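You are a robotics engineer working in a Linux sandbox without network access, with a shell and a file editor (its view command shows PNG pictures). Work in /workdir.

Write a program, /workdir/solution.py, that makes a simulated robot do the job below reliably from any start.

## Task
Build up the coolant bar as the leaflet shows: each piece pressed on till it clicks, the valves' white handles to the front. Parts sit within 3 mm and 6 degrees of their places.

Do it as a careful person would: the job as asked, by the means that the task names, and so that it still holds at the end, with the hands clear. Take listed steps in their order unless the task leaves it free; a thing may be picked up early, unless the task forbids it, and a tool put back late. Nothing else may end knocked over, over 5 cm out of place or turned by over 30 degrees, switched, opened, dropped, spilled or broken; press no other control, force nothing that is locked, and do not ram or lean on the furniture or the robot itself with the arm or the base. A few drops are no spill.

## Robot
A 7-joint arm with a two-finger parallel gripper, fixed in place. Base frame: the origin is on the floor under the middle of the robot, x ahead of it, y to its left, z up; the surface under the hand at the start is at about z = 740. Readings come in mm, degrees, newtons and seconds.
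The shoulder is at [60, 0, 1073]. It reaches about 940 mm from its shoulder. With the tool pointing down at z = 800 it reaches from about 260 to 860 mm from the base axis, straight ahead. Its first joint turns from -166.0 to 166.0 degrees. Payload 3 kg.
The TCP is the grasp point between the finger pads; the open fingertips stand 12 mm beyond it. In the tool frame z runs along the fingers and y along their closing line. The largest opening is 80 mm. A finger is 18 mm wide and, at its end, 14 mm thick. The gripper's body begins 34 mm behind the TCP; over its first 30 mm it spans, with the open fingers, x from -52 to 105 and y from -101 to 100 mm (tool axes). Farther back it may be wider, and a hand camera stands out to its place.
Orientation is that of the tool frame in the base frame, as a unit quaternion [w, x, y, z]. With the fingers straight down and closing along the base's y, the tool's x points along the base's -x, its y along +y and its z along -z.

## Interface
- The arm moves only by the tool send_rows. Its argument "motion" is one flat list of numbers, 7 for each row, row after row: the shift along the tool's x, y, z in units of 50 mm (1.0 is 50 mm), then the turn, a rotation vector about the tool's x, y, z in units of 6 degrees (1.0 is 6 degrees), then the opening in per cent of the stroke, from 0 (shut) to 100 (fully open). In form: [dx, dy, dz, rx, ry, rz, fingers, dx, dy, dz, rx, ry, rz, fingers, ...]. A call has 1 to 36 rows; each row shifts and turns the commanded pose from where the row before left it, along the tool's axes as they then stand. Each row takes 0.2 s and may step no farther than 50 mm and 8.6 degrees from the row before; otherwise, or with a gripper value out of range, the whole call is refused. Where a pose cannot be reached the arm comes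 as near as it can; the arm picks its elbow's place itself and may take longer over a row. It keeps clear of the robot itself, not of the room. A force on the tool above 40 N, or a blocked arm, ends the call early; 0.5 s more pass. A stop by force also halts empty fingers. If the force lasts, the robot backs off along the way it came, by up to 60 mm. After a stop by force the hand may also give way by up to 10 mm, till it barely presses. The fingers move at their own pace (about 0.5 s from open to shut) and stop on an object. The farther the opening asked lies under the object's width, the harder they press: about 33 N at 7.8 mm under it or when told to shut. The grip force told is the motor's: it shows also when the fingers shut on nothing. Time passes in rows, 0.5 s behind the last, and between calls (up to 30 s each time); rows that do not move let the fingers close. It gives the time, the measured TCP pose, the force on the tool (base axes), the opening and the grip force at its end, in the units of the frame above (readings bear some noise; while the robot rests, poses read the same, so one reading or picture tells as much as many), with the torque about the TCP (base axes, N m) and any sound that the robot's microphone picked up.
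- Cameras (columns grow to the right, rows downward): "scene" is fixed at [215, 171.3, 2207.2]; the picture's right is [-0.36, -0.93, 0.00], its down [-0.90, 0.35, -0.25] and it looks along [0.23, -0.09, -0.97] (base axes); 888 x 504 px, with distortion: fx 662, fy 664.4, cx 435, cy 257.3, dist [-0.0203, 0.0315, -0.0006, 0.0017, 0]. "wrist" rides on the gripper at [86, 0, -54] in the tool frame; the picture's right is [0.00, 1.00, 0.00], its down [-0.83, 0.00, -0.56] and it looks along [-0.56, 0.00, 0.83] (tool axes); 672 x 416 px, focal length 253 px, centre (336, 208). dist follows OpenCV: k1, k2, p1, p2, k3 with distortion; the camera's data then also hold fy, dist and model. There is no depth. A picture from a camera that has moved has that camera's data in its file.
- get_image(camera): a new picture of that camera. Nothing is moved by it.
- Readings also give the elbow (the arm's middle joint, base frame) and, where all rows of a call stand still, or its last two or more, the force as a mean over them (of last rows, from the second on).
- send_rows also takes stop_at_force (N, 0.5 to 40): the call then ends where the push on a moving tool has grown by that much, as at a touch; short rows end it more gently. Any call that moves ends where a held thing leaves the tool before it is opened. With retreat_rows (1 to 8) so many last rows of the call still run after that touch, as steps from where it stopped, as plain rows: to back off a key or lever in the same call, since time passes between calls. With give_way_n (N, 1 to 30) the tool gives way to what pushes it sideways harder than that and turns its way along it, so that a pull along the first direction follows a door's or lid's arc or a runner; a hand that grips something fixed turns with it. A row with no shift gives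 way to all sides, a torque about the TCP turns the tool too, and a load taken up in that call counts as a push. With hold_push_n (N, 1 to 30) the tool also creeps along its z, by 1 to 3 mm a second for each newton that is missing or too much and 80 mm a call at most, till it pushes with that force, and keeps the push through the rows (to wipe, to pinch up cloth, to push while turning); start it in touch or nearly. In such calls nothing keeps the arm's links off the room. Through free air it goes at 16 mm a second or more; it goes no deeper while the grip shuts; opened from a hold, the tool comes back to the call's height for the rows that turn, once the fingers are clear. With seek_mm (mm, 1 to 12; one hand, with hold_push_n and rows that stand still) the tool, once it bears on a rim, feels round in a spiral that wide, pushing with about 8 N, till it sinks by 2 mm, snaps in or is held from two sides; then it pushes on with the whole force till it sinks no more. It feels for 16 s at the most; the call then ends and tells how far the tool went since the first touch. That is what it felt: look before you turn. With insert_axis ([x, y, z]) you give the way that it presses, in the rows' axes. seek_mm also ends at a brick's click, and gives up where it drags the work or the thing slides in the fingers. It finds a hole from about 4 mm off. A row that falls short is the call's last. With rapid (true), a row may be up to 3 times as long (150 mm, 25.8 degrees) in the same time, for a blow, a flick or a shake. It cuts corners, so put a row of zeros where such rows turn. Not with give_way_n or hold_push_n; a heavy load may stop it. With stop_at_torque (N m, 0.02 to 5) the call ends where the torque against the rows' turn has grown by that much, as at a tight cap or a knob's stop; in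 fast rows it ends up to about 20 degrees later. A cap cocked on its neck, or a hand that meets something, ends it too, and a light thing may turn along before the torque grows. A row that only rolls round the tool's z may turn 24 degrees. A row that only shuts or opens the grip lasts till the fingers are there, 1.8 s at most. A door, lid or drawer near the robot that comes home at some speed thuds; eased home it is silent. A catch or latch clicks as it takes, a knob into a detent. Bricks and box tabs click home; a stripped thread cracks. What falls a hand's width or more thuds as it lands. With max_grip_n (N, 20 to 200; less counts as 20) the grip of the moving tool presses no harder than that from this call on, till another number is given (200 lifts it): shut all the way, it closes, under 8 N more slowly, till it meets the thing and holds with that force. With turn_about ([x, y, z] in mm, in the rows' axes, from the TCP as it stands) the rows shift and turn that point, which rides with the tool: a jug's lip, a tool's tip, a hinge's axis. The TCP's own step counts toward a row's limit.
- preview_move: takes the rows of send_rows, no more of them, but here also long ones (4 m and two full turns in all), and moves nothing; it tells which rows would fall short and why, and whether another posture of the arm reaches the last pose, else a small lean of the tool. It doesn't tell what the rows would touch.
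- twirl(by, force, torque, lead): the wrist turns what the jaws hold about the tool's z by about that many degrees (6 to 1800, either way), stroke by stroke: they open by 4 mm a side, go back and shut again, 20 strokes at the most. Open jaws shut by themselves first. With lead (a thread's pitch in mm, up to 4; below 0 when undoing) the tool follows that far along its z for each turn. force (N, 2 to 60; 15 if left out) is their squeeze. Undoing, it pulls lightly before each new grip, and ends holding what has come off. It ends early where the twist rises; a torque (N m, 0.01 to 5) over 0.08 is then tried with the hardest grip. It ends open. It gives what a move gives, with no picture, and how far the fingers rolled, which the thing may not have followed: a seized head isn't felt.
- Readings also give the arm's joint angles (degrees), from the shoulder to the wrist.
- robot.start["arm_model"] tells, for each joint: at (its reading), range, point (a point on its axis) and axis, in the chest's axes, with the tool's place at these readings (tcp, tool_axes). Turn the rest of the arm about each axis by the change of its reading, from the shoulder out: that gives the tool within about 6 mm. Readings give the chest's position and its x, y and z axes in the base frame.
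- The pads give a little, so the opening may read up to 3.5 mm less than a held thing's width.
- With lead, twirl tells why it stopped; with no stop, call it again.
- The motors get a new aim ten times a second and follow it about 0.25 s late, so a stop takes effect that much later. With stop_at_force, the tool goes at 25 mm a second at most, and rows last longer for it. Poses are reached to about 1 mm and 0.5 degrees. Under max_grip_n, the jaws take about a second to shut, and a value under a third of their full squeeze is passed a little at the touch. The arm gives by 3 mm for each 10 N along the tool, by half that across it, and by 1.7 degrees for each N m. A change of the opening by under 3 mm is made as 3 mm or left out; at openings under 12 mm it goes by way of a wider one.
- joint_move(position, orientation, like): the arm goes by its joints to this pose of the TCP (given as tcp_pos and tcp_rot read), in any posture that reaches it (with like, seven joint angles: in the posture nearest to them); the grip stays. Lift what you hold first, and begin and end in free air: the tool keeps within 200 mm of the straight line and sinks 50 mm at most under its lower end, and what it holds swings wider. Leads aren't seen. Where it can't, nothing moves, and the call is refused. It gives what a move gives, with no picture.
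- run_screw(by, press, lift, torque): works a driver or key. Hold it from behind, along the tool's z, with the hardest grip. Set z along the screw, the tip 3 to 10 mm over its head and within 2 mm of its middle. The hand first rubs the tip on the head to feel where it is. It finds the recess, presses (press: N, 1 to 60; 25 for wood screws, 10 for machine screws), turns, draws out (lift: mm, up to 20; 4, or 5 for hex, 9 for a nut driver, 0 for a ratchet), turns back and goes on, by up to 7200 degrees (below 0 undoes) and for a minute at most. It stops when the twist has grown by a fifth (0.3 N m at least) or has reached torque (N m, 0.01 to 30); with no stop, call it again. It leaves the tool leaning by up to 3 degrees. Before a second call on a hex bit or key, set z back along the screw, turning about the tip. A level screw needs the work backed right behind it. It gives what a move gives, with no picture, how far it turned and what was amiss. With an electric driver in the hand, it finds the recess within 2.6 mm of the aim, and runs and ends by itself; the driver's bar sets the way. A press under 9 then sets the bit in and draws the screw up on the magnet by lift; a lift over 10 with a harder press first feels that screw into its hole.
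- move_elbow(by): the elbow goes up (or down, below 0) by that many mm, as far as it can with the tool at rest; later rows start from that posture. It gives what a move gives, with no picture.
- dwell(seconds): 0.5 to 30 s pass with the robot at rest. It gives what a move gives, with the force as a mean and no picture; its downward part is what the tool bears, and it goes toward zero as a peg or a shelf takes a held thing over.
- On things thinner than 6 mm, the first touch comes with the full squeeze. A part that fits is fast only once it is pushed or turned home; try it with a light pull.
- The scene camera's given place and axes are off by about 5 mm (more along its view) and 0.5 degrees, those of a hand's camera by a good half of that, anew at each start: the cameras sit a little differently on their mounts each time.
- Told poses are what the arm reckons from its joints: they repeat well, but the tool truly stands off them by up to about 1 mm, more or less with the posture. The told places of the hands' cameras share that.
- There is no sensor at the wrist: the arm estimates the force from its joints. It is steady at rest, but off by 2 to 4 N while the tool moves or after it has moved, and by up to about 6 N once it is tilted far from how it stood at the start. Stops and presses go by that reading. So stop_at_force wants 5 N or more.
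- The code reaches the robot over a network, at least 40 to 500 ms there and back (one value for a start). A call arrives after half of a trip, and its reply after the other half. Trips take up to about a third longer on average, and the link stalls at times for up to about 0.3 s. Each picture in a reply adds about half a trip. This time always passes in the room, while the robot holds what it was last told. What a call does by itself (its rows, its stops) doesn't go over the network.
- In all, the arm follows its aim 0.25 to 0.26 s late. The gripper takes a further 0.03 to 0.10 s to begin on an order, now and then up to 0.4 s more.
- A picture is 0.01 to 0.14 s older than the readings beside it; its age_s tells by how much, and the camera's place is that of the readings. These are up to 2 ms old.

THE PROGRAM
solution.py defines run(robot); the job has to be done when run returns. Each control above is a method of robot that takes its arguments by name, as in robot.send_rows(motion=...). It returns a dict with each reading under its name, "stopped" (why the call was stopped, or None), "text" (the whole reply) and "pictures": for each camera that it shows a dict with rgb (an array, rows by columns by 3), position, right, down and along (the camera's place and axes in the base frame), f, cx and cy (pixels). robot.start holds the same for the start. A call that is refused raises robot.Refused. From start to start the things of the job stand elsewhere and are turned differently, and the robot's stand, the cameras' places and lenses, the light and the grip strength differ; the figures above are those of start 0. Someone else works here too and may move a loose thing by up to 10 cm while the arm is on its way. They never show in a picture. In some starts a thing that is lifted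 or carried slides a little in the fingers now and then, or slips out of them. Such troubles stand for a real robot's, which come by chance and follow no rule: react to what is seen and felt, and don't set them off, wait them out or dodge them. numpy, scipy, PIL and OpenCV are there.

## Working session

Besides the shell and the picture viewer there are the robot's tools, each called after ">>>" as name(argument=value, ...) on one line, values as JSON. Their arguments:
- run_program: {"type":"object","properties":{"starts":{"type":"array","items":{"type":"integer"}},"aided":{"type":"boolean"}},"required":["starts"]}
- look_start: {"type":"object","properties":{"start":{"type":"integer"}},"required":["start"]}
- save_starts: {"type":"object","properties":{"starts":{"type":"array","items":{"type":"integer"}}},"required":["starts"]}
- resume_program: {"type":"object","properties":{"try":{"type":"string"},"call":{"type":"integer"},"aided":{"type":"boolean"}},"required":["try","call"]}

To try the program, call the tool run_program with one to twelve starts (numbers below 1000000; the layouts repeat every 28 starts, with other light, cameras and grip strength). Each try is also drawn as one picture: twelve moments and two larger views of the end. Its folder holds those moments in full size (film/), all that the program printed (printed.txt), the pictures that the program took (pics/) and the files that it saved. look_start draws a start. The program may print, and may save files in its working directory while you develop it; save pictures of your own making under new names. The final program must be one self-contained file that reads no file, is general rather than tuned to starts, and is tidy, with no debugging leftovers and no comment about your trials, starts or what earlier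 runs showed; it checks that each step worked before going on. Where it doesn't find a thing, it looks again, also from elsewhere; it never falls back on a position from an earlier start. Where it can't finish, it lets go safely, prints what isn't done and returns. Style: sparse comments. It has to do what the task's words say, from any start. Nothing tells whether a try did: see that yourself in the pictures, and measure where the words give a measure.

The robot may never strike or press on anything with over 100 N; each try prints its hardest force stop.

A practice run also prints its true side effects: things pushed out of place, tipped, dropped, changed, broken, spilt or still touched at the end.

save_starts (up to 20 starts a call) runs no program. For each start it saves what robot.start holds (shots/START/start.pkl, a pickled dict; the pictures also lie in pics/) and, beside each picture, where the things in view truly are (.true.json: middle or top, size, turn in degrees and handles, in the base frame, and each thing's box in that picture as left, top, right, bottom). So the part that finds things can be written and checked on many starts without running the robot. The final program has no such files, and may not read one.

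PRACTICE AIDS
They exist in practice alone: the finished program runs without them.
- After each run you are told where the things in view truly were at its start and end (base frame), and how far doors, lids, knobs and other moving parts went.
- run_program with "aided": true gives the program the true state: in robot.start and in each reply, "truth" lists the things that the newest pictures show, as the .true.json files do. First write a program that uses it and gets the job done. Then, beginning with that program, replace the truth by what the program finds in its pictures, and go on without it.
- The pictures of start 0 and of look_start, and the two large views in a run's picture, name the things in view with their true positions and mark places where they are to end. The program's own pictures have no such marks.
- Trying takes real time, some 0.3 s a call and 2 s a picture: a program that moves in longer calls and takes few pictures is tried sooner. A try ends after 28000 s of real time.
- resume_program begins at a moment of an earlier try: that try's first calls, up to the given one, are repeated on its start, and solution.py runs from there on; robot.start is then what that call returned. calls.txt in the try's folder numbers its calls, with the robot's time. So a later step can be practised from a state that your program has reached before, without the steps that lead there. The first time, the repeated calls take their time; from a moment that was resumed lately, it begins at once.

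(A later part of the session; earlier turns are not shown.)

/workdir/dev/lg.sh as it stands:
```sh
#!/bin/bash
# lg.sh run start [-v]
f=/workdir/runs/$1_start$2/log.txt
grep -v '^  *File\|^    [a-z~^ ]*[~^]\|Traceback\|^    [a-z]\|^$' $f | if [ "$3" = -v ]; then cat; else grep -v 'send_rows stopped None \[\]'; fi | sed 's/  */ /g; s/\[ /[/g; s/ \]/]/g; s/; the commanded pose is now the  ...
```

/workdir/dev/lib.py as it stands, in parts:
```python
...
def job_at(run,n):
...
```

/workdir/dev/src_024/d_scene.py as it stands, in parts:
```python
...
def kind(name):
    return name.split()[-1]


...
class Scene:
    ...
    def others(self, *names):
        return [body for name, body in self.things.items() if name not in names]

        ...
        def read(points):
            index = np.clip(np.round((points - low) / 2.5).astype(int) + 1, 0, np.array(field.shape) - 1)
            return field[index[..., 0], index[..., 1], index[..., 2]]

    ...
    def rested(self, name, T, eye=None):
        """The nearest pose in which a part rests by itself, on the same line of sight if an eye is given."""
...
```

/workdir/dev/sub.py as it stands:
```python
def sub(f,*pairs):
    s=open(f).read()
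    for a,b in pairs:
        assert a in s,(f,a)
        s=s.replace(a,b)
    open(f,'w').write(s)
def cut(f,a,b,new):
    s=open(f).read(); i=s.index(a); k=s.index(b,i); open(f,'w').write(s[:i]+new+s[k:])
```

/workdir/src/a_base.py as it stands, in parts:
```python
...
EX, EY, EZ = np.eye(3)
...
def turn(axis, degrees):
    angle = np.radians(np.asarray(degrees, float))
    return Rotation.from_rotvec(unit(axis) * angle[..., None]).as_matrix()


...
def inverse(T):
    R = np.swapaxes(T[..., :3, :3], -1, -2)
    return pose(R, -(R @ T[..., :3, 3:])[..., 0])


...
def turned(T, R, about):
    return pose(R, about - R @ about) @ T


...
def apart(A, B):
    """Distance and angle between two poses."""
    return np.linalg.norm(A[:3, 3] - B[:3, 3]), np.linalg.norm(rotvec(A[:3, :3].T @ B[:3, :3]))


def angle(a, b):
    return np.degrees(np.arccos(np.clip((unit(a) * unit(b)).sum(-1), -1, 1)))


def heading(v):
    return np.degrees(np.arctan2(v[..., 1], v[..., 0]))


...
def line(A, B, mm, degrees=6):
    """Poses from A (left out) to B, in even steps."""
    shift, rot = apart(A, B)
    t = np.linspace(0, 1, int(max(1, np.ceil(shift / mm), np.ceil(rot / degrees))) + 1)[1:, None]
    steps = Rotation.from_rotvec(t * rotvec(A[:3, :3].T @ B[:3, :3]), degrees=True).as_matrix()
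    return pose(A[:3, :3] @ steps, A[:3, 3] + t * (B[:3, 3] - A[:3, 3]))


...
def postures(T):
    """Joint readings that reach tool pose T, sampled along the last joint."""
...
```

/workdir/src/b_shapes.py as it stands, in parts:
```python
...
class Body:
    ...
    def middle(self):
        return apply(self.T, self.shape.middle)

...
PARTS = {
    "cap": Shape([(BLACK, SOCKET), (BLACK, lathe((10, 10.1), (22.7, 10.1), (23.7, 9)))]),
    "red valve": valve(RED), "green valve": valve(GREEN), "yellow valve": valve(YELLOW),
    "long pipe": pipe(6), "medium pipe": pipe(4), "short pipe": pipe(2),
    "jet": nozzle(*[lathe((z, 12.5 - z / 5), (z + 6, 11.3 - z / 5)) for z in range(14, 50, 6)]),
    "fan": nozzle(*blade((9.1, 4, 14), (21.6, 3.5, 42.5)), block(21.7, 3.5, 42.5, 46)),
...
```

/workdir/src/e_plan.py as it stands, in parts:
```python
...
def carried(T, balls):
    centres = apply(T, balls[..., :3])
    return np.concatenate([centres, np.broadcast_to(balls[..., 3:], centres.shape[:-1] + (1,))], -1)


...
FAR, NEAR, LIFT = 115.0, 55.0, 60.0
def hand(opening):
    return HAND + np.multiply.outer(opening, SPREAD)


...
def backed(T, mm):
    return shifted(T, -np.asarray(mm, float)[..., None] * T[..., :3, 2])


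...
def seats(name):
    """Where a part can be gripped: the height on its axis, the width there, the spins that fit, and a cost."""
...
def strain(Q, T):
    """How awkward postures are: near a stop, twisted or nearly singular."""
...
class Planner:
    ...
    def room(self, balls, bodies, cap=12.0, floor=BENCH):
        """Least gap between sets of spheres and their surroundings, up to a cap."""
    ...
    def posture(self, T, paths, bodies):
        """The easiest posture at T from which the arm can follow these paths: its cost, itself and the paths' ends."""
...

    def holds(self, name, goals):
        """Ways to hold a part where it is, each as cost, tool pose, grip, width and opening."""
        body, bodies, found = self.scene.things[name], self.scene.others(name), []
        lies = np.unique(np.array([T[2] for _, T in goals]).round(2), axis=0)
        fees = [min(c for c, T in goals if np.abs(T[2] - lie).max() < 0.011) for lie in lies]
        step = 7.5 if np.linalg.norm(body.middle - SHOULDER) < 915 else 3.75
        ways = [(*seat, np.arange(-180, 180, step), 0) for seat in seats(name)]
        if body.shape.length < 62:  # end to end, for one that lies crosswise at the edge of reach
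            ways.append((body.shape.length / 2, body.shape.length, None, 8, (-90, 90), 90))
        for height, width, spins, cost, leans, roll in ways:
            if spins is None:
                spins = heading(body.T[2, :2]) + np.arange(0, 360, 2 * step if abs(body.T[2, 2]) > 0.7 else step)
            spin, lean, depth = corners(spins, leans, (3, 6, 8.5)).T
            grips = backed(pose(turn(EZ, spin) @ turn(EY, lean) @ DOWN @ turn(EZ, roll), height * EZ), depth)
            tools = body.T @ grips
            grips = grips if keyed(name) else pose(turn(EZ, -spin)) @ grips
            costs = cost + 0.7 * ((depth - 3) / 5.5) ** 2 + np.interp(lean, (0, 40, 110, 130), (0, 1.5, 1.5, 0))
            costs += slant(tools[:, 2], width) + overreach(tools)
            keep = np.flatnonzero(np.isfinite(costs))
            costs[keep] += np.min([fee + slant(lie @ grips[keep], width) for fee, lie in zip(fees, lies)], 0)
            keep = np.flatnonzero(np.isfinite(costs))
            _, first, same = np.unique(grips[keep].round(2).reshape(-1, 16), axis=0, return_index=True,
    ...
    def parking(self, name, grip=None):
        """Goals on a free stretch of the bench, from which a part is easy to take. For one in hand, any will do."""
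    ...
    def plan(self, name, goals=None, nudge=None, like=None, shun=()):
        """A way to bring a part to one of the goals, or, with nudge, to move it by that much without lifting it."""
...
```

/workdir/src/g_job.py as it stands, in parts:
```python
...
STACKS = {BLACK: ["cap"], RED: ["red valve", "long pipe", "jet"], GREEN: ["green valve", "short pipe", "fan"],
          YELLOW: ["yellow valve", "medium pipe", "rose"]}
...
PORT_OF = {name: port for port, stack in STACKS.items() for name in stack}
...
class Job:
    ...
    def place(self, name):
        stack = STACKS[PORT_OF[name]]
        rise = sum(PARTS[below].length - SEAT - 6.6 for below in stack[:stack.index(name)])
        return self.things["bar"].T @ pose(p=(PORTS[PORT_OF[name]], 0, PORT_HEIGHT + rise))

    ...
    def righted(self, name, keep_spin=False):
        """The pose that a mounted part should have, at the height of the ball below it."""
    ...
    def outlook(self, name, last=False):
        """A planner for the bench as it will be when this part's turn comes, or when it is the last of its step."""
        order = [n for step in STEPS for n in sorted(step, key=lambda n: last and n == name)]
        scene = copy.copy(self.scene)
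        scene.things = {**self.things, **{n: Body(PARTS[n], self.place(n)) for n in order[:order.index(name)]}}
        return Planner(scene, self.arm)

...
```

>>> run_program(starts=[84,85,86,87,88,89,90,91,92,93,94,95], aided=true)

```text
start 84: the program ran to its end; ended at 1290 s after 784 calls; force stops 0; side effects: none; picture: runs/028_start84/film.png
truly, at the start (base frame, mm): blanking cap middle [696.0, 179.0, 752.0], turned -41.0 degrees; red valve middle [637.0, 367.0, 781.0], turned -77.0 degrees; green valve middle [480.0, 258.0, 750.0], turned 73.0 degrees; yellow valve middle [655.0, 292.0, 781.0], turned -65.0 degrees; long jointed pipe middle [705.0, -329.0, 823.0], turned -82.0 degrees; short jointed pipe middle [797.0, -378.0, 753.0], turned -61.0 degrees; medium jointed pipe middle [632.0, 31.0, 789.0], turned 129.0 degrees; jet nozzle middle [730.0, 2.0, 749.0], turned 16.0 degrees; fan nozzle middle [562.0, -345.0, 750.0], turned 105.0 degrees; rose nozzle middle [690.0, -174.0, 759.0], turned 39.0 degrees; valve board middle [615.0, 323.0, 751.0], turned -77.0 degrees
truly, at the end (base frame, mm): blanking cap middle [595.0, 33.0, 803.0], turned 175.0 degrees; red valve middle [587.0, 97.0, 819.0], turned -88.0 degrees; green valve middle [587.0, -32.0, 819.0], turned -92.0 degrees; yellow valve middle [587.0, -97.0, 819.0], turned -92.0 degrees; long jointed pipe middle [594.0, 97.0, 906.0], turned -131.0 degrees; short jointed pipe middle [595.0, -33.0, 863.0], turned 130.0 degrees; medium jointed pipe middle [595.0, -97.0, 885.0], turned 86.0 degrees; jet nozzle middle [594.0, 97.0, 990.0], turned -91.0 degrees; fan nozzle middle [595.0, -32.0, 902.0], turned 90.0 degrees; rose nozzle middle [595.0, -97.0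, 941.0], turned -81.0 degrees
The coolant bar is built.
t 1289.2 mounted 10

start 85: the program ran to its end; ended at 1408 s after 738 calls; force stops 0; side effects: none; picture: runs/028_start85/film.png
truly, at the start (base frame, mm): blanking cap middle [663.0, 463.0, 752.0], turned 97.0 degrees; red valve middle [664.0, 389.0, 765.0], turned 57.0 degrees; green valve middle [577.0, 288.0, 781.0], turned -93.0 degrees; yellow valve middle [656.0, 297.0, 781.0], turned -69.0 degrees; long jointed pipe middle [655.0, -260.0, 823.0], turned -90.0 degrees; short jointed pipe middle [516.0, -125.0, 753.0], turned -118.0 degrees; medium jointed pipe middle [674.0, 144.0, 753.0], turned 26.0 degrees; jet nozzle middle [552.0, -396.0, 749.0], turned -50.0 degrees; fan nozzle middle [539.0, 109.0, 750.0], turned 79.0 degrees; rose nozzle middle [740.0, -273.0, 759.0], turned 144.0 degrees; valve board middle [618.0, 331.0, 751.0], turned -81.0 degrees
truly, at the end (base frame, mm): blanking cap middle [595.0, 82.0, 803.0], turned 38.0 degrees; red valve middle [587.0, 147.0, 819.0], turned -90.0 degrees; green valve middle [587.0, 15.0, 819.0], turned -73.0 degrees; yellow valve middle [587.0, -47.0, 819.0], turned -92.0 degrees; long jointed pipe middle [595.0, 147.0, 906.0], turned 137.0 degrees; short jointed pipe middle [595.0, 17.0, 864.0], turned -74.0 degrees; medium jointed pipe middle [594.0, -48.0, 885.0], turned -103.0 degrees; jet nozzle middle [595.0, 147.0, 989.0], turned -14.0 degrees; fan nozzle middle [595.0, 17.0, 902.0], turned 90.0 degrees; rose nozzle middle [594.0, -48.0, 940.0], turned 33.0 degrees; pipe board middle [615.0, -260.0, 751.0], turned -90.0 degrees
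Trying again: a move was stopped: the held thing left the tool; the commanded pose is now the measured one.
Not done: the green valve sits askew.
t 1407.6 mounted 10

start 86: the program ran to its end; ended at 1770 s after 1042 calls; force stops 0; side effects: none; picture: runs/028_start86/film.png
truly, at the start (base frame, mm): blanking cap middle [129.0, 658.0, 752.0], turned 90.0 degrees; red valve middle [276.0, 837.0, 781.0], turned -66.0 degrees; green valve middle [199.0, 705.0, 755.0], turned -163.0 degrees; yellow valve middle [308.0, 766.0, 781.0], turned -54.0 degrees; long jointed pipe middle [643.0, 294.0, 823.0], turned -41.0 degrees; short jointed pipe middle [587.0, 407.0, 753.0], turned 30.0 degrees; medium jointed pipe middle [509.0, 334.0, 753.0], turned -67.0 degrees; jet nozzle middle [802.0, 206.0, 749.0], turned 26.0 degrees; fan nozzle middle [769.0, 335.0, 750.0], turned 70.0 degrees; rose nozzle middle [513.0, 217.0, 755.0], turned 135.0 degrees
truly, at the end (base frame, mm): blanking cap middle [398.0, 514.0, 803.0], turned 31.0 degrees; red valve middle [346.0, 555.0, 819.0], turned -48.0 degrees; green valve middle [438.0, 463.0, 819.0], turned -44.0 degrees; yellow valve middle [484.0, 417.0, 819.0], turned -46.0 degrees; long jointed pipe middle [352.0, 560.0, 906.0], turned -90.0 degrees; short jointed pipe middle [444.0, 468.0, 864.0], turned -91.0 degrees; medium jointed pipe middle [490.0, 423.0, 885.0], turned 31.0 degrees; jet nozzle middle [353.0, 560.0, 991.0], turned 74.0 degrees; fan nozzle middle [443.0, 468.0, 902.0], turned 135.0 degrees; rose nozzle middle [489.0, 423.0, 940.0], turned -32.0 degrees; pipe board middle [617.0, 264.0, 751.0], turned -41.0 degrees; leaflet middle [651.0, 607.0, 873.0], turned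 -42.0 degrees
Trying again: the robot found no way to a pose.
Trying again: the robot found no way to a pose.
Trying again: a move was stopped: the held thing left the tool; the commanded pose is now the measured one.
The coolant bar is built.
t 1769.1 mounted 10

start 87: the program ran to its end; ended at 1172 s after 778 calls; force stops 0; side effects: none; picture: runs/028_start87/film.png
truly, at the start (base frame, mm): blanking cap middle [487.0, 610.0, 752.0], turned 151.0 degrees; red valve middle [318.0, 747.0, 781.0], turned -50.0 degrees; green valve middle [224.0, 623.0, 750.0], turned 61.0 degrees; yellow valve middle [444.0, 632.0, 750.0], turned 156.0 degrees; long jointed pipe middle [740.0, 343.0, 823.0], turned -47.0 degrees; short jointed pipe middle [832.0, 385.0, 753.0], turned 105.0 degrees; medium jointed pipe middle [580.0, 529.0, 753.0], turned 90.0 degrees; jet nozzle middle [798.0, 418.0, 749.0], turned 124.0 degrees; fan nozzle middle [673.0, 157.0, 750.0], turned -58.0 degrees; rose nozzle middle [533.0, 297.0, 759.0], turned -2.0 degrees
truly, at the end (base frame, mm): blanking cap middle [433.0, 550.0, 803.0], turned 178.0 degrees; red valve middle [382.0, 590.0, 819.0], turned -45.0 degrees; green valve middle [474.0, 498.0, 819.0], turned -43.0 degrees; yellow valve middle [519.0, 452.0, 819.0], turned -44.0 degrees; long jointed pipe middle [387.0, 596.0, 906.0], turned -16.0 degrees; short jointed pipe middle [479.0, 504.0, 863.0], turned -147.0 degrees; medium jointed pipe middle [525.0, 458.0, 885.0], turned -53.0 degrees; jet nozzle middle [388.0, 595.0, 989.0], turned -71.0 degrees; fan nozzle middle [479.0, 504.0, 901.0], turned 136.0 degrees; rose nozzle middle [526.0, 458.0, 940.0], turned 97.0 degrees
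Trying again: something has been moved.
The coolant bar is built.
t 1171.5 mounted 10

start 88: the program ran to its end; ended at 1503 s after 822 calls; force stops 0; side effects: none; picture: runs/028_start88/film.png
truly, at the start (base frame, mm): blanking cap middle [303.0, 841.0, 752.0], turned 125.0 degrees; red valve middle [357.0, 728.0, 781.0], turned -41.0 degrees; green valve middle [214.0, 596.0, 750.0], turned -161.0 degrees; yellow valve middle [416.0, 677.0, 781.0], turned -29.0 degrees; long jointed pipe middle [798.0, 282.0, 823.0], turned -54.0 degrees; short jointed pipe middle [726.0, 442.0, 753.0], turned -31.0 degrees; medium jointed pipe middle [507.0, 363.0, 753.0], turned 113.0 degrees; jet nozzle middle [656.0, 177.0, 749.0], turned 67.0 degrees; fan nozzle middle [491.0, 428.0, 750.0], turned -124.0 degrees; rose nozzle middle [626.0, 396.0, 759.0], turned -13.0 degrees; valve board middle [365.0, 679.0, 751.0], turned -41.0 degrees
truly, at the end (base frame, mm): blanking cap middle [468.0, 514.0, 803.0], turned 90.0 degrees; red valve middle [417.0, 555.0, 819.0], turned -45.0 degrees; green valve middle [509.0, 463.0, 820.0], turned -45.0 degrees; yellow valve middle [555.0, 417.0, 820.0], turned -46.0 degrees; long jointed pipe middle [423.0, 560.0, 906.0], turned 111.0 degrees; short jointed pipe middle [515.0, 469.0, 863.0], turned -161.0 degrees; medium jointed pipe middle [561.0, 423.0, 885.0], turned -68.0 degrees; jet nozzle middle [423.0, 560.0, 990.0], turned -39.0 degrees; fan nozzle middle [515.0, 469.0, 901.0], turned 137.0 degrees; rose nozzle middle [561.0, 423.0, 941.0], turned 169.0 degrees
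The coolant bar is built.
t 1502.4 mounted 10

start 89: the program ran to its end; ended at 1266 s after 804 calls; force stops 0; side effects: none; picture: runs/028_start89/film.png
truly, at the start (base frame, mm): blanking cap middle [484.0, 364.0, 752.0], turned -123.0 degrees; red valve middle [359.0, 680.0, 761.0], turned 111.0 degrees; green valve middle [285.0, 484.0, 750.0], turned -146.0 degrees; yellow valve middle [476.0, 590.0, 750.0], turned 159.0 degrees; long jointed pipe middle [789.0, 179.0, 823.0], turned -56.0 degrees; short jointed pipe middle [698.0, 310.0, 753.0], turned -175.0 degrees; medium jointed pipe middle [770.0, 9.0, 753.0], turned 179.0 degrees; jet nozzle middle [858.0, 272.0, 749.0], turned 38.0 degrees; fan nozzle middle [787.0, 305.0, 750.0], turned -52.0 degrees; rose nozzle middle [520.0, 227.0, 759.0], turned -151.0 degrees
truly, at the end (base frame, mm): blanking cap middle [504.0, 408.0, 803.0], turned -167.0 degrees; red valve middle [452.0, 449.0, 819.0], turned -45.0 degrees; green valve middle [544.0, 357.0, 820.0], turned -44.0 degrees; yellow valve middle [590.0, 311.0, 819.0], turned -45.0 degrees; long jointed pipe middle [458.0, 454.0, 906.0], turned 46.0 degrees; short jointed pipe middle [550.0, 363.0, 863.0], turned -91.0 degrees; medium jointed pipe middle [595.0, 317.0, 885.0], turned -92.0 degrees; jet nozzle middle [458.0, 455.0, 989.0], turned -33.0 degrees; fan nozzle middle [550.0, 363.0, 902.0], turned 135.0 degrees; rose nozzle middle [595.0, 317.0, 940.0], turned 86.0 degrees
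Trying again: something has been moved.
The coolant bar is built.
t 1266.0 mounted 10

start 90: the program ran to its end; ended at 1538 s after 889 calls; force stops 0; side effects: none; picture: runs/028_start90/film.png
truly, at the start (base frame, mm): blanking cap middle [607.0, -397.0, 752.0], turned 163.0 degrees; red valve middle [629.0, -306.0, 765.0], turned 103.0 degrees; green valve middle [474.0, -183.0, 750.0], turned 149.0 degrees; yellow valve middle [566.0, -355.0, 781.0], turned -137.0 degrees; long jointed pipe middle [170.0, -634.0, 823.0], turned -133.0 degrees; short jointed pipe middle [50.0, -552.0, 753.0], turned 149.0 degrees; medium jointed pipe middle [329.0, -361.0, 753.0], turned 114.0 degrees; jet nozzle middle [224.0, -522.0, 749.0], turned 132.0 degrees; fan nozzle middle [398.0, -518.0, 750.0], turned -88.0 degrees; rose nozzle middle [279.0, -585.0, 759.0], turned -124.0 degrees; pipe board middle [141.0, -606.0, 751.0], turned -133.0 degrees
truly, at the end (base frame, mm): blanking cap middle [408.0, -433.0, 803.0], turned -178.0 degrees; red valve middle [449.0, -382.0, 819.0], turned -135.0 degrees; green valve middle [357.0, -473.0, 819.0], turned -136.0 degrees; yellow valve middle [311.0, -520.0, 820.0], turned -135.0 degrees; long jointed pipe middle [455.0, -388.0, 906.0], turned -3.0 degrees; short jointed pipe middle [362.0, -479.0, 864.0], turned -74.0 degrees; medium jointed pipe middle [316.0, -526.0, 885.0], turned -162.0 degrees; jet nozzle middle [455.0, -388.0, 990.0], turned -91.0 degrees; fan nozzle middle [362.0, -479.0, 902.0], turned 45.0 degrees; rose nozzle middle [316.0, -526.0, 941.0], turned 154.0 degrees; pipe board middle [141.0, -606.0, 751.0], turned -133.0 degrees; valve board middle [583.0,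 -307.0, 751.0], turned -149.0 degrees
The coolant bar is built.
t 1537.8 mounted 10

start 91: the program ran to its end; ended at 1116 s after 774 calls; force stops 0; side effects: none; picture: runs/028_start91/film.png
truly, at the start (base frame, mm): blanking cap middle [367.0, 725.0, 752.0], turned 81.0 degrees; red valve middle [88.0, 791.0, 781.0], turned -22.0 degrees; green valve middle [127.0, 689.0, 781.0], turned -34.0 degrees; yellow valve middle [160.0, 762.0, 781.0], turned -10.0 degrees; long jointed pipe middle [702.0, 412.0, 823.0], turned -47.0 degrees; short jointed pipe middle [734.0, 263.0, 753.0], turned -55.0 degrees; medium jointed pipe middle [542.0, 529.0, 753.0], turned 108.0 degrees; jet nozzle middle [632.0, 570.0, 749.0], turned 26.0 degrees; fan nozzle middle [503.0, 297.0, 750.0], turned -76.0 degrees; rose nozzle middle [812.0, 354.0, 755.0], turned 64.0 degrees; valve board middle [111.0, 747.0, 751.0], turned -22.0 degrees
truly, at the end (base frame, mm): blanking cap middle [362.0, 620.0, 803.0], turned -15.0 degrees; red valve middle [311.0, 661.0, 819.0], turned -45.0 degrees; green valve middle [403.0, 569.0, 819.0], turned -46.0 degrees; yellow valve middle [449.0, 523.0, 819.0], turned -44.0 degrees; long jointed pipe middle [317.0, 666.0, 906.0], turned -71.0 degrees; short jointed pipe middle [408.0, 574.0, 863.0], turned -30.0 degrees; medium jointed pipe middle [454.0, 529.0, 885.0], turned -49.0 degrees; jet nozzle middle [317.0, 666.0, 989.0], turned -33.0 degrees; fan nozzle middle [408.0, 574.0, 902.0], turned 135.0 degrees; rose nozzle middle [454.0, 529.0, 941.0], turned -167.0 degrees
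Trying again: a move was stopped: the held thing left the tool; the commanded pose is now the measured one.
The coolant bar is built.
t 1116.3 mounted 10

start 92: the program ran to its end; ended at 1466 s after 913 calls; force stops 0; side effects: none; picture: runs/028_start92/film.png
truly, at the start (base frame, mm): blanking cap middle [325.0, 803.0, 752.0], turned -67.0 degrees; red valve middle [374.0, 743.0, 764.0], turned 35.0 degrees; green valve middle [283.0, 551.0, 750.0], turned -38.0 degrees; yellow valve middle [376.0, 691.0, 781.0], turned -52.0 degrees; long jointed pipe middle [848.0, 292.0, 823.0], turned -44.0 degrees; short jointed pipe middle [805.0, 257.0, 765.0], turned -167.0 degrees; medium jointed pipe middle [593.0, 274.0, 753.0], turned -39.0 degrees; jet nozzle middle [612.0, 444.0, 749.0], turned 122.0 degrees; fan nozzle middle [491.0, 369.0, 750.0], turned -153.0 degrees; rose nozzle middle [787.0, 153.0, 756.0], turned -50.0 degrees
truly, at the end (base frame, mm): blanking cap middle [504.0, 479.0, 803.0], turned 179.0 degrees; red valve middle [452.0, 519.0, 819.0], turned -43.0 degrees; green valve middle [544.0, 427.0, 820.0], turned -45.0 degrees; yellow valve middle [590.0, 382.0, 819.0], turned -48.0 degrees; long jointed pipe middle [458.0, 525.0, 906.0], turned -66.0 degrees; short jointed pipe middle [550.0, 433.0, 864.0], turned -84.0 degrees; medium jointed pipe middle [596.0, 387.0, 885.0], turned -61.0 degrees; jet nozzle middle [459.0, 525.0, 989.0], turned -58.0 degrees; fan nozzle middle [551.0, 433.0, 902.0], turned 133.0 degrees; rose nozzle middle [596.0, 387.0, 940.0], turned 151.0 degrees
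Trying again: the fingers met something on their way to the green valve.
Trying again: a move was stopped: the held thing left the tool; the commanded pose is now the measured one.
The coolant bar is built.
t 1465.7 mounted 10

start 93: the program ran to its end; ended at 1401 s after 889 calls; force stops 0; side effects: none; picture: runs/028_start93/film.png
truly, at the start (base frame, mm): blanking cap middle [880.0, 311.0, 752.0], turned 122.0 degrees; red valve middle [694.0, 162.0, 781.0], turned -127.0 degrees; green valve middle [563.0, 154.0, 761.0], turned -86.0 degrees; yellow valve middle [635.0, 103.0, 765.0], turned 163.0 degrees; long jointed pipe middle [759.0, -341.0, 823.0], turned -87.0 degrees; short jointed pipe middle [797.0, -485.0, 753.0], turned 14.0 degrees; medium jointed pipe middle [692.0, -203.0, 753.0], turned -119.0 degrees; jet nozzle middle [838.0, -240.0, 749.0], turned -62.0 degrees; fan nozzle middle [803.0, -119.0, 750.0], turned 88.0 degrees; rose nozzle middle [561.0, -439.0, 759.0], turned -80.0 degrees; valve board middle [645.0, 151.0, 751.0], turned -127.0 degrees
truly, at the end (base frame, mm): blanking cap middle [745.0, -18.0, 803.0], turned 89.0 degrees; red valve middle [737.0, 47.0, 819.0], turned -88.0 degrees; green valve middle [737.0, -83.0, 819.0], turned -90.0 degrees; yellow valve middle [737.0, -148.0, 819.0], turned -89.0 degrees; long jointed pipe middle [745.0, 47.0, 906.0], turned -82.0 degrees; short jointed pipe middle [745.0, -83.0, 864.0], turned -138.0 degrees; medium jointed pipe middle [745.0, -148.0, 885.0], turned -47.0 degrees; jet nozzle middle [745.0, 47.0, 989.0], turned -151.0 degrees; fan nozzle middle [744.0, -83.0, 902.0], turned 91.0 degrees; rose nozzle middle [745.0, -148.0,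 940.0], turned 23.0 degrees; valve board middle [645.0, 151.0, 751.0], turned -127.0 degrees
Trying again: a move was stopped: the held thing left the tool; the commanded pose is now the measured one.
The coolant bar is built.
t 1400.8 mounted 10

start 94: the program ran to its end; ended at 1354 s after 722 calls; force stops 0; side effects: none; picture: runs/028_start94/film.png
truly, at the start (base frame, mm): blanking cap middle [215.0, 786.0, 752.0], turned -96.0 degrees; red valve middle [215.0, 632.0, 765.0], turned -117.0 degrees; green valve middle [227.0, 526.0, 781.0], turned -54.0 degrees; yellow valve middle [283.0, 583.0, 781.0], turned -30.0 degrees; long jointed pipe middle [718.0, 279.0, 823.0], turned -45.0 degrees; short jointed pipe middle [539.0, 272.0, 753.0], turned -51.0 degrees; medium jointed pipe middle [561.0, 312.0, 757.0], turned -150.0 degrees; jet nozzle middle [827.0, 201.0, 749.0], turned -154.0 degrees; fan nozzle middle [772.0, 151.0, 750.0], turned -155.0 degrees; rose nozzle middle [626.0, 166.0, 759.0], turned 99.0 degrees; valve board middle [232.0, 586.0, 751.0], turned -42.0 degrees; leaflet middle [525.0, 710.0, 873.0], turned -53.0 degrees; pipe board middle [689.0, 251.0, 751.0], turned -45.0 degrees
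truly, at the end (base frame, mm): blanking cap middle [433.0, 479.0, 803.0], turned -116.0 degrees; red valve middle [382.0, 519.0, 819.0], turned -45.0 degrees; green valve middle [474.0, 427.0, 819.0], turned -42.0 degrees; yellow valve middle [519.0, 381.0, 819.0], turned -44.0 degrees; long jointed pipe middle [387.0, 525.0, 906.0], turned -79.0 degrees; short jointed pipe middle [479.0, 433.0, 863.0], turned -40.0 degrees; medium jointed pipe middle [525.0, 387.0, 885.0], turned -120.0 degrees; jet nozzle middle [387.0, 525.0, 990.0], turned -38.0 degrees; fan nozzle middle [480.0, 433.0, 902.0], turned 135.0 degrees; rose nozzle middle [525.0, 387.0, 940.0], turned 59.0 degrees; valve board middle [232.0, 586.0, 751.0], turned -42.0 degrees
Trying again: the cap can't be set down as it is held.
Trying again: something has been moved.
The coolant bar is built.
t 1353.2 mounted 10

start 95: the program ran to its end; ended at 1621 s after 901 calls; force stops 0; side effects: none; picture: runs/028_start95/film.png
truly, at the start (base frame, mm): blanking cap middle [329.0, 588.0, 752.0], turned 149.0 degrees; red valve middle [349.0, 806.0, 781.0], turned -64.0 degrees; green valve middle [267.0, 697.0, 757.0], turned -116.0 degrees; yellow valve middle [384.0, 737.0, 781.0], turned -52.0 degrees; long jointed pipe middle [725.0, 288.0, 823.0], turned -47.0 degrees; short jointed pipe middle [629.0, 186.0, 753.0], turned 96.0 degrees; medium jointed pipe middle [552.0, 582.0, 753.0], turned -35.0 degrees; jet nozzle middle [630.0, 366.0, 754.0], turned 44.0 degrees; fan nozzle middle [851.0, 237.0, 750.0], turned -138.0 degrees; rose nozzle middle [771.0, 103.0, 759.0], turned 16.0 degrees; pipe board middle [696.0, 261.0, 751.0], turned -47.0 degrees
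truly, at the end (base frame, mm): blanking cap middle [504.0, 550.0, 803.0], turned 122.0 degrees; red valve middle [452.0, 590.0, 819.0], turned -44.0 degrees; green valve middle [544.0, 498.0, 819.0], turned -47.0 degrees; yellow valve middle [590.0, 452.0, 819.0], turned -44.0 degrees; long jointed pipe middle [458.0, 596.0, 906.0], turned 157.0 degrees; short jointed pipe middle [550.0, 504.0, 863.0], turned -166.0 degrees; medium jointed pipe middle [596.0, 457.0, 885.0], turned -112.0 degrees; jet nozzle middle [458.0, 596.0, 989.0], turned -103.0 degrees; fan nozzle middle [550.0, 504.0, 902.0], turned 135.0 degrees; rose nozzle middle [596.0, 457.0, 940.0], turned -178.0 degrees
Trying again: a move was stopped: the held thing left the tool; the commanded pose is now the measured one.
The coolant bar is built.
t 1619.8 mounted 10
```

```bash
cd /workdir; dev/lg.sh 028 85 | awk '/take fan/{f=1} f' | grep -v -E "shift\[[^]]*\] $" | sed -E 's/top\[[^]]*\] //g; s/ r-?[0-9.]+ / /g; s/err \[[^]]*\] //g; s/shift\[[^]]*\] //' | cut -c1-230 | head -90
```

```text
 101 c46 take fan
 142 c53 watch -> v13 tilt 104.0/104
 142 c53 plan -> fan c2.1(0.4,1.2) lean-105 z5 w25/36 tilt1 1s
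 152 c59 close_on -> w 25.1 F [0.3 -1.9 -0.3]
 154 c60 park 
 156 c61 joint_move stopped the held thing left the tool [] [518.6 134.3 826.6] [1.0, -1.7, 0.2] 0.0
 156 c61 park TROUBLE a move was stopped: the held thing left the tool
 156 c61 relocate TROUBLE a move was stopped: the held thing left the tool
 156 c61 recover 
 156 c61 withdraw 
 156 c61 survey 
 203 c89 survey -> v19 eye [1.5 0.7 -8.1 24.7 -27.8 -6.8] missing [] 29s
 203 c89 plan -> fan c11.4(1.3,4.0) lean-98 z6 w25/36 tilt9 1s
 203 c89 plan -> rose c1.5(0.6,0.8) lean0 z36 w33/44 tilt1 2s
 203 c89 plan -> jet c4.6(0.4,1.1) lean-68 z9 w25/36 tilt38 2s
 203 c89 plan -> cap c2.6(0.7,0.5) lean0 z16 w25/36 tilt3 1s
 203 c89 take cap
 243 c96 watch -> v21 tilt 0.0/0
 243 c96 plan -> cap c0.2(0.5,0.5) lean0 z16 w25/36 tilt0 1s
 254 c102 close_on -> w 24.8 F [1.1 -2. 0.8]
 256 c103 mount 
 264 c108 in_hand -> v22 sh0.97 moved [-0.3 -0.1 -0.6] [-0. 0. -0.] tilt 0.4/1
 271 c110 in_hand -> v23 sh1.00 moved [0.2 -0. -0.] [-0. 0. 0.] tilt 0.1/0
 271 c110 anchor -> [-0.4 -0.3 0.1]
 275 c113 press tilt 0 dir [-0. 0.] q [10 24 -1 129 0 28 -36] idle [0.6 0.1 1.9]
 286 c121 send_rows stopped None ['heard: snap'] [0.3 -0.4 0.5] [-1.7, -2.3, 13.8] 24.8
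 287 c122 press -> True rot [-0.2 -0.2 0.1]
 292 c125 true_up 4
 306 c134 fit_stack -> v25 n2 sh[100] cap lean[-0.4 -0.5] m0.2 tilt 0.7/0
 306 c134 plan -> red valve c7.8(0.9,2.7) lean-60 z54 w19/30 tilt35 4s
 306 c134 take red valve
 322 c142 watch -> v27 tilt 94.0/93
 322 c142 plan -> red valve c4.7(0.5,2.1) lean-60 z54 w19/30 tilt35 2s
 333 c148 close_on -> w 17.4 F [-1.2 -1. 2.2]
 335 c149 mount 
 343 c154 in_hand -> v28 sh0.62 moved [1.1 -0.5 -0.7] [0.3 -0.3 -0.4] tilt 0.6/1 yaw 4
 349 c156 in_hand -> v29 sh0.47 moved [1. 0.1 -0.7] [0.1 -0.4 -0.1] tilt 0.6/1 yaw 4
 349 c156 anchor -> [-0.2 -0.2 -0.9]
 356 c160 press tilt 59 dir [-0.7 0.5] q [-6 47 11 86 26 96 -148] idle [3.5 -1.3 0.7]
 370 c171 send_rows stopped None ['heard: snap'] [0.2 0.5 -1.] [3.7, -1.6, 19.3] 17.4
 372 c172 press -> True rot [0. 0.2 -0.1]
 372 c173 fit_stack -> v30 n1 sh[53] red lean[-0.9 -1.6] yaw60 m17.7 tilt 1.8/2 yaw 4
 373 c175 fit_stack -> v31 n1 sh[52] red lean[-0.3 -0.6] yaw60 m17.6 tilt 0.7/1 yaw 4
 375 c177 fit_stack -> v32 n1 sh[50] red lean[-0.3 0.2] yaw60 m17.6 tilt 0.3/1 yaw 4
 381 c180 true_up 5
 400 c192 fit_stack -> v34 n2 sh[78] red lean[-0.9 -0.8] yaw56 m16.5 tilt 1.2/1 yaw -0
 400 c192 trim red valve
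 400 c192 plan -> red valve c0.9(0.7,0.7) lean0 z31 w22/33 tilt1 6s
 419 c199 anchor -> [-0.1 -0.1 -0.7]
 426 c204 close_on -> w 22.0 F [0.9 0. 2.8]
 450 c217 fit_stack -> v37 n2 sh[81] red lean[0. -0.5] yaw1 m0.3 tilt 0.5/1 yaw -0
 450 c217 plan -> green valve c1.1(0.4,0.5) lean0 z31 w22/33 tilt1 5s
 450 c217 take green valve
 466 c225 watch -> v39 tilt 0.0/0 yaw -0
 466 c225 plan -> green valve c-1.1(0.3,0.4) lean0 z31 w22/33 tilt0 5s
 477 c229 close_on -> w 22.0 F [0.6 -0.1 0.4]
 479 c230 mount 
 485 c235 in_hand -> v40 sh0.75 moved [-1.3 -0.1 -0.6] [-0.1 1.2 -0.] tilt 1.2/0 yaw -0
 492 c237 in_hand -> v41 sh0.77 moved [-0.6 -0. 0.4] [0.1 1. -0.] tilt 1.6/1 yaw 0
 492 c237 anchor -> [-0.1 0. -0.]
 497 c241 press tilt 2 dir [0. -0.] q [10 20 -7 132 4 26 14] idle [-1.2 -1. 0.]
 511 c252 send_rows stopped None ['heard: snap'] [0.5 0.1 0.1] [3.6, -2.3, 15.6] 22.0
 513 c253 press -> True rot [0.1 -0.1 -0.]
 513 c254 fit_stack -> v42 n1 sh[74] gre lean[-0.3 -0.8] yaw-1 m0.5 tilt 0.8/3 yaw -1
 515 c256 fit_stack -> v43 n1 sh[73] gre lean[0.1 -0.1] yaw-0 m0.1 tilt 0.1/2 yaw -1
 521 c259 true_up 6
 537 c269 fit_stack -> v45 n2 sh[81] gre lean[-0.6 -1.9] yaw1 m1.1 tilt 2.0/2 yaw 0
 537 c269 trim green valve
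 537 c269 plan -> green valve c0.8(0.6,0.6) lean0 z31 w22/33 tilt2 5s
 551 c275 anchor -> [0. -0.3 -0.2]
 557 c278 close_on -> w 22.0 F [2.2 -1.7 0.9]
 580 c293 fit_stack -> v48 n2 sh[84] gre lean[0.4 0.4] yaw0 m0.3 tilt 0.5/1 yaw 0
 580 c293 plan -> yellow valve c1.4(0.6,0.6) lean0 z31 w22/33 tilt1 4s
 580 c293 take yellow valve
 596 c300 watch -> v50 tilt 0.0/0 yaw 1
 596 c300 plan -> yellow valve c-1.0(0.3,0.4) lean0 z31 w22/33 tilt0 4s
 608 c304 close_on -> w 22.0 F [0.1 -0.9 0.3]
 610 c305 mount 
 618 c310 in_hand -> v51 sh0.81 moved [-0.5 -0. -0.5] [0.1 1. 0.] tilt 0.9/0 yaw -3
 624 c312 in_hand -> v52 sh0.72 moved [-0.1 0. 0.] [-0. 0.6 -0.] tilt 1.1/1 yaw -3
 624 c312 anchor -> [-0.2 -0.1 0.]
 630 c316 press tilt 2 dir [0. 0.] q [-6 21 1 131 2 27 -37] idle [0.1 -1.2 0.2]
 644 c327 send_rows stopped None ['heard: snap'] [0.2 -0.2 0.2] [-1.1, -3.0, 18.3] 22.0
 646 c328 press -> True rot [0.1 0. -0.3]
 646 c329 fit_stack -> v53 n1 sh[65] yel lean[0.4 -0.7] yaw5 m1.5 tilt 0.8/1 yaw 3
 648 c331 fit_stack -> v54 n1 sh[72] yel lean[-0.4 0.1] yaw1 m0.3 tilt 0.4/1 yaw 3
 655 c334 true_up 7
 670 c344 fit_stack -> v56 n2 sh[85] yel lean[-0.2 -0.9] yaw-3 m0.8 tilt 1.0/1 yaw -1
 670 c344 plan -> short pipe c4.4(0.6,1.0) lean-53 z33 w25/36 tilt38 4s
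 670 c344 take short pipe
```

```bash
cd /workdir && dev/lg.sh 028 85 | awk '/take fan/{f++} f>1' | grep -v -E "shift\[[^]]*\] $" | sed -E 's/top\[[^]]*\] //g; s/ r-?[0-9.]+ / /g; s/err \[[^]]*\] //g; s/shift\[[^]]*\] //; s/lean\[[^]]*\] //g; s/tilt [0-9.]+\/[0-9]+ ?//g' | grep -E "gre|fan|trim|END" | cut -c1-150 | head -40
```

```text
 941 c497 take fan
 953 c505 plan -> fan c9.8(1.4,4.2) lean-98 z5 w25/36 tilt10 0s
 1004 c534 fit_stack -> v85 n1 sh[46 42] gre yaw-1 m0.8 yaw -1 | sho m2.7 | fan yaw150 m8.8 yaw 6
 1036 c552 fit_stack -> v87 n2 sh[74 92 81] gre yaw-1 m0.2 yaw -1 | sho m0.2 | fan yaw-35 m10.3 yaw -179
 1036 c552 trim fan
 1036 c552 plan -> fan c1.5(1.5,1.5) lean0 z37 w8/19 tilt2 3s
 1084 c578 fit_stack -> v90 n2 sh[72 96 78] gre yaw16 m4.8 yaw -1 | sho m1.0 | fan yaw-0 m1.2 yaw 180
 1084 c578 trim green valve
 1084 c578 plan -> green valve None 15s
 1084 c578 trim fan
 1084 c578 plan -> fan c1.0(0.9,0.9) lean0 z37 w8/19 tilt1 3s
 1140 c601 fit_stack -> v93 n2 sh[71 90 75] gre yaw17 m4.9 yaw -0 | sho m0.2 | fan yaw-1 m0.3 yaw 179
 1140 c601 trim green valve
 1140 c601 plan -> green valve None 14s
 1368 c728 fit_stack -> v115 n2 sh[71 91 86] gre yaw17 m5.1 yaw 0 | sho m0.3 | fan yaw2 m0.9 yaw -178
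 1368 c728 trim green valve
 1368 c728 plan -> green valve None 21s
 1408 c738 END ['cap', 'fan', 'green valve', 'jet', 'long pipe', 'medium pipe', 'red valve', 'rose', 'short pipe', 'yellow valve']
```

```bash
cd /workdir && cat > dev/t_trim.py <<'E'
exec(open('/workdir/dev/lib.py').read())
j,v,d=job_at('028_start85',int(sys.argv[1]))
name='green valve'; body=j.things[name]; right=j.righted(name); nudge=right@inverse(body.T)
print({n:b.middle for n,b in j.things.items() if n not in j.mounted}, apart(right,body.T))
h=j.planner.holds(name,[(0,nudge@body.T)]); print(len(h))
bodies=j.scene.others(name); pl=j.planner
for c,T,g,w,o in sorted(h,key=lambda x:x[0])[:400:25]:
    backs=line(T, backed(T, FAR), 12); on=line(T,nudge@T,10,8)
    Q=postures(T)
    print(round(c,1),w,o,'tilt',round(angle(T[:3,2],-EZ)),'z',T[:3,2]*10,'x',T[:3,0]*10,'room',pl.room(carried(backs, hand(o)), bodies + [body]).min().round(1),pl.room(carried(on, hand(w)), bodies).min().round(1),len(Q),len(Q) and strain(Q,T).min().round(1),bool(pl.posture(T,[backs[1::2],on],bodies+[body])))
E
OMP_NUM_THREADS=1 python3 dev/t_trim.py 91
cat > dev/drag.py <<'E'
import glob,re,sys
for r in sorted(glob.glob('/workdir/runs/02[2-9]*')+glob.glob('/workdir/runs/03*')):
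    try: L=open(r+'/log.txt').read().splitlines()
    except: continue
    last=None; what=None; out=[]
    for l in L:
        m=re.search(r'n2 .* gre .*? yaw(-?\d+) .*\| fan .*? yaw(-?\d+) ',l)
        if m:
            cur=(int(m[1]),(int(m[2])+90)%180-90)
            if last is None: out.append(f'{cur}')
            elif what: out.append(f'{what}{cur}')
            last=cur; what=None
        m=re.search(r'plan -> (green|short|fan)( \w+)? (c|None)',l)
        if m and last: what=m[1][0].upper() if m[3]=='c' else (out.append('none') or None)
    if len(out)>1: print(r[-11:],' '.join(out).replace(', ',','))
E
python3 dev/drag.py
```

```text
{'bar': array([594.4,  49.7, 771.1]), 'pipe board': array([ 614.3, -260.7,  752.4]), 'valve board': array([617.8, 331.4, 752. ]), 'jet': array([ 551.5, -396.1,  749.6]), 'rose': array([ 739. , -273.7,  758.4])} (np.float64(0.6024746383619247), np.float64(16.473852467013227))
207
3.3 22.4 33.4 tilt 59 z [-8.2 -2.5 -5.1] x [ 4.9  1.3 -8.6] room -53.8 2.5 40 0.6 False
4.8 18.6 29.6 tilt 61 z [ 8.7 -0.6 -4.8] x [-4.8  0.1 -8.7] room 2.2 -3.8 0 0 False
5.5 18.6 29.6 tilt 52 z [-7.7 -1.7 -6.2] x [-6.1 -1.1  7.9] room 0.3 -4.1 71 0.2 False
6.2 18.6 29.6 tilt 59 z [-8.6  0.4 -5.2] x [-5.1  0.4  8.6] room -34.5 -7.3 67 0.3 False
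6.7 18.6 29.6 tilt 59 z [-8.4 -1.9 -5.1] x [-5.  -0.9  8.6] room -40.8 -4.1 66 0.3 False
7.4 25.3 36.3 tilt 76 z [ 9.2 -3.1 -2.4] x [ 2.3 -0.6  9.7] room -0.3 -25.9 114 1.2 True
8.3 18.6 29.6 tilt 76 z [ 9.2 -3.1 -2.4] x [ 2.3 -0.6  9.7] room 2.3 -13.8 119 1.2 True
9.6 22.4 33.4 tilt 91 z [10.   0.2  0.2] x [-0.2  0.2 10. ] room -42.6 7.1 102 1.5 False
12.5 18.6 29.6 tilt 91 z [9.8 2.  0.1] x [-0.2  0.2 10. ] room -25.2 -4.1 102 1.3 False
022_start38 (-2,-4) F(-1,0)
022_start42 (-1,0) F(-1,4) F(0,3)
022_start57 (-3,-14) F(-1,0)
022_start59 (0,5) F(-1,1)
022_start60 (-1,-3) F(-1,-1)
023_start61 (-2,15) F(-8,0) G(1,9) F(-1,0)
023_start62 (1,27) F(-3,1)
023_start64 (2,-17) S(2,-17) F(8,0) G(0,-9) F(3,1)
023_start66 (1,-15) F(6,0) G(0,-7) F(3,0) G(0,-4) F(2,0)
023_start68 (-2,0) F(1,1)
023_start69 (0,18) F(-6,0) G(0,8) F(-3,0)
023_start72 (-3,-10) F(-1,-1)
026_start52 (-1,4) F(-1,0)
027_start46 (-1,-27) F(4,0) G(0,-5) F(1,-1)
027_start47 (0,-4) S(0,-5) F(1,2)
027_start48 (1,32) G(0,29) F(-14,0) G(0,15) F(-7,0) G(0,8) F(-1,0)
027_start50 (-4,14) G(0,18) F(-4,0) G(0,5) F(-2,0)
027_start53 (-2,16) F(-8,0) G(0,8) F(-4,0) G(0,4) F(-2,0)
027_start54 (1,-6) F(2,0) G(-1,-3) F(1,0)
028_start84 (-1,16) F(-5,1) G(0,6) F(-3,1)
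028_start85 (-1,-35) F(16,0) none F(17,-1) none none
028_start86 (2,-2) F(2,-2) G(0,-4) F(1,0)
028_start89 (-2,-9) F(-1,-1)
028_start90 (-2,16) F(-7,0) G(0,8) F(-3,0)
028_start91 (0,4) F(-1,2)
028_start93 (-2,13) F(-4,0) G(0,4) F(-2,0)
028_start94 (1,-7) F(2,0)
028_start95 (-1,24) F(-5,0) G(0,6) F(-3,0)
```

```bash
cd /workdir && python3 - <<'E'
exec(open('dev/sub.py').read())
sub('src/e_plan.py',('''    def holds(self, name, goals):''','''    def holds(self, name, goals):'''),
('''        ways = [(*seat, np.arange(-180, 180, step), 0) for seat in seats(name)]
        if body.shape.length < 62:  # end to end, for one that lies crosswise at the edge of reach
            ways.append((body.shape.length / 2, body.shape.length, None, 8, (-90, 90), 90))
        for height, width, spins, cost, leans, roll in ways:
''','''        ways = [(height * EZ, *seat, np.arange(-180, 180, step), 0) for height, *seat in seats(name)]
        if name in self.scene.mounted and kind(name) == "valve":  # by the handle, if a pipe is in the way
            ways.append(((0, -26, 28), 6.2, (90, 270), 4, np.arange(-90, 91, step), 0))
        if body.shape.length < 62:  # end to end, if it lies crosswise at the edge of reach
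            ways.append((body.shape.middle, body.shape.length, None, 8, (-90, 90), 90))
        for point, width, spins, cost, leans, roll in ways:
'''),('turn(EZ, roll), height * EZ), depth)','turn(EZ, roll), point), depth)'))
E
cat > dev/t_fan.py <<'E'
exec(open('/workdir/dev/lib.py').read())
import os
runs={}
for r in sorted(glob.glob('/workdir/runs/02[3678]*')): runs[int(r.split('start')[1])%28]=os.path.basename(r)
for lay in sorted(runs)[int(sys.argv[1])::2]:
    j,v,d=job_at(runs[lay],12); pl=j.outlook('fan'); name='fan'; out=[]
    allg=j.goals(name)
    def off(p): 
        T=j.place(name); return round((heading((inverse(T)@p.end.T@inverse(p.grip))[:3,0])+90)%180-90)
    for goals in (allg,[g for g in allg if g[0]==0]):
        p=pl.plan(name,goals); out.append(p and f'c{p.cost:.1f} off{off(p)} t{angle(p.end.T[:3,2],-EZ):.0f}')
    if out[1] is None or p.cost>12:
        q=j.planner.plan(name,j.planner.parking(name))
        if q:
            j.things[name].T=j.scene.rested(name,q.end.T@inverse(q.grip)); pl=j.outlook('fan')
            for goals in (allg,[g for g in allg if g[0]==0]):
                p=pl.plan(name,goals); out.append(p and f'parked c{p.cost:.1f} off{off(p)} t{angle(p.end.T[:3,2],-EZ):.0f}')
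    for n in PARTS: j.things[n]=Body(PARTS[n],j.place(n)); j.mounted.add(n)
    for n in ('green valve','red valve','yellow valve'):
        T=j.things[n].T; N=turned(np.eye(4),turn(EZ,10),T[:3,3])
        for m in STACKS[PORT_OF[n]]: j.things[m].T=N@j.things[m].T
        p=j.planner.plan(n,nudge=inverse(N)); out.append(p and f'{n[0]} c{p.cost:.1f} w{p.width:.0f} t{angle(p.start.T[:3,2],-EZ):.0f}')
        for m in STACKS[PORT_OF[n]]: j.things[m].T=j.place(m)
    print(lay,j.things['bar'].middle[:2].round(),*out,sep=' | ',flush=True)
E
(OMP_NUM_THREADS=1 python3 dev/t_fan.py 1 > /tmp/f1.txt 2>&1 &) ; OMP_NUM_THREADS=1 python3 dev/t_fan.py 0 >/tmp/f0.txt 2>&1; sleep 20; sort -n /tmp/f0.txt /tmp/f1.txt
```

```text
Still running in the background as job /tmp/bash_jobs.1000/97866b738d4e (pid 11735).
```

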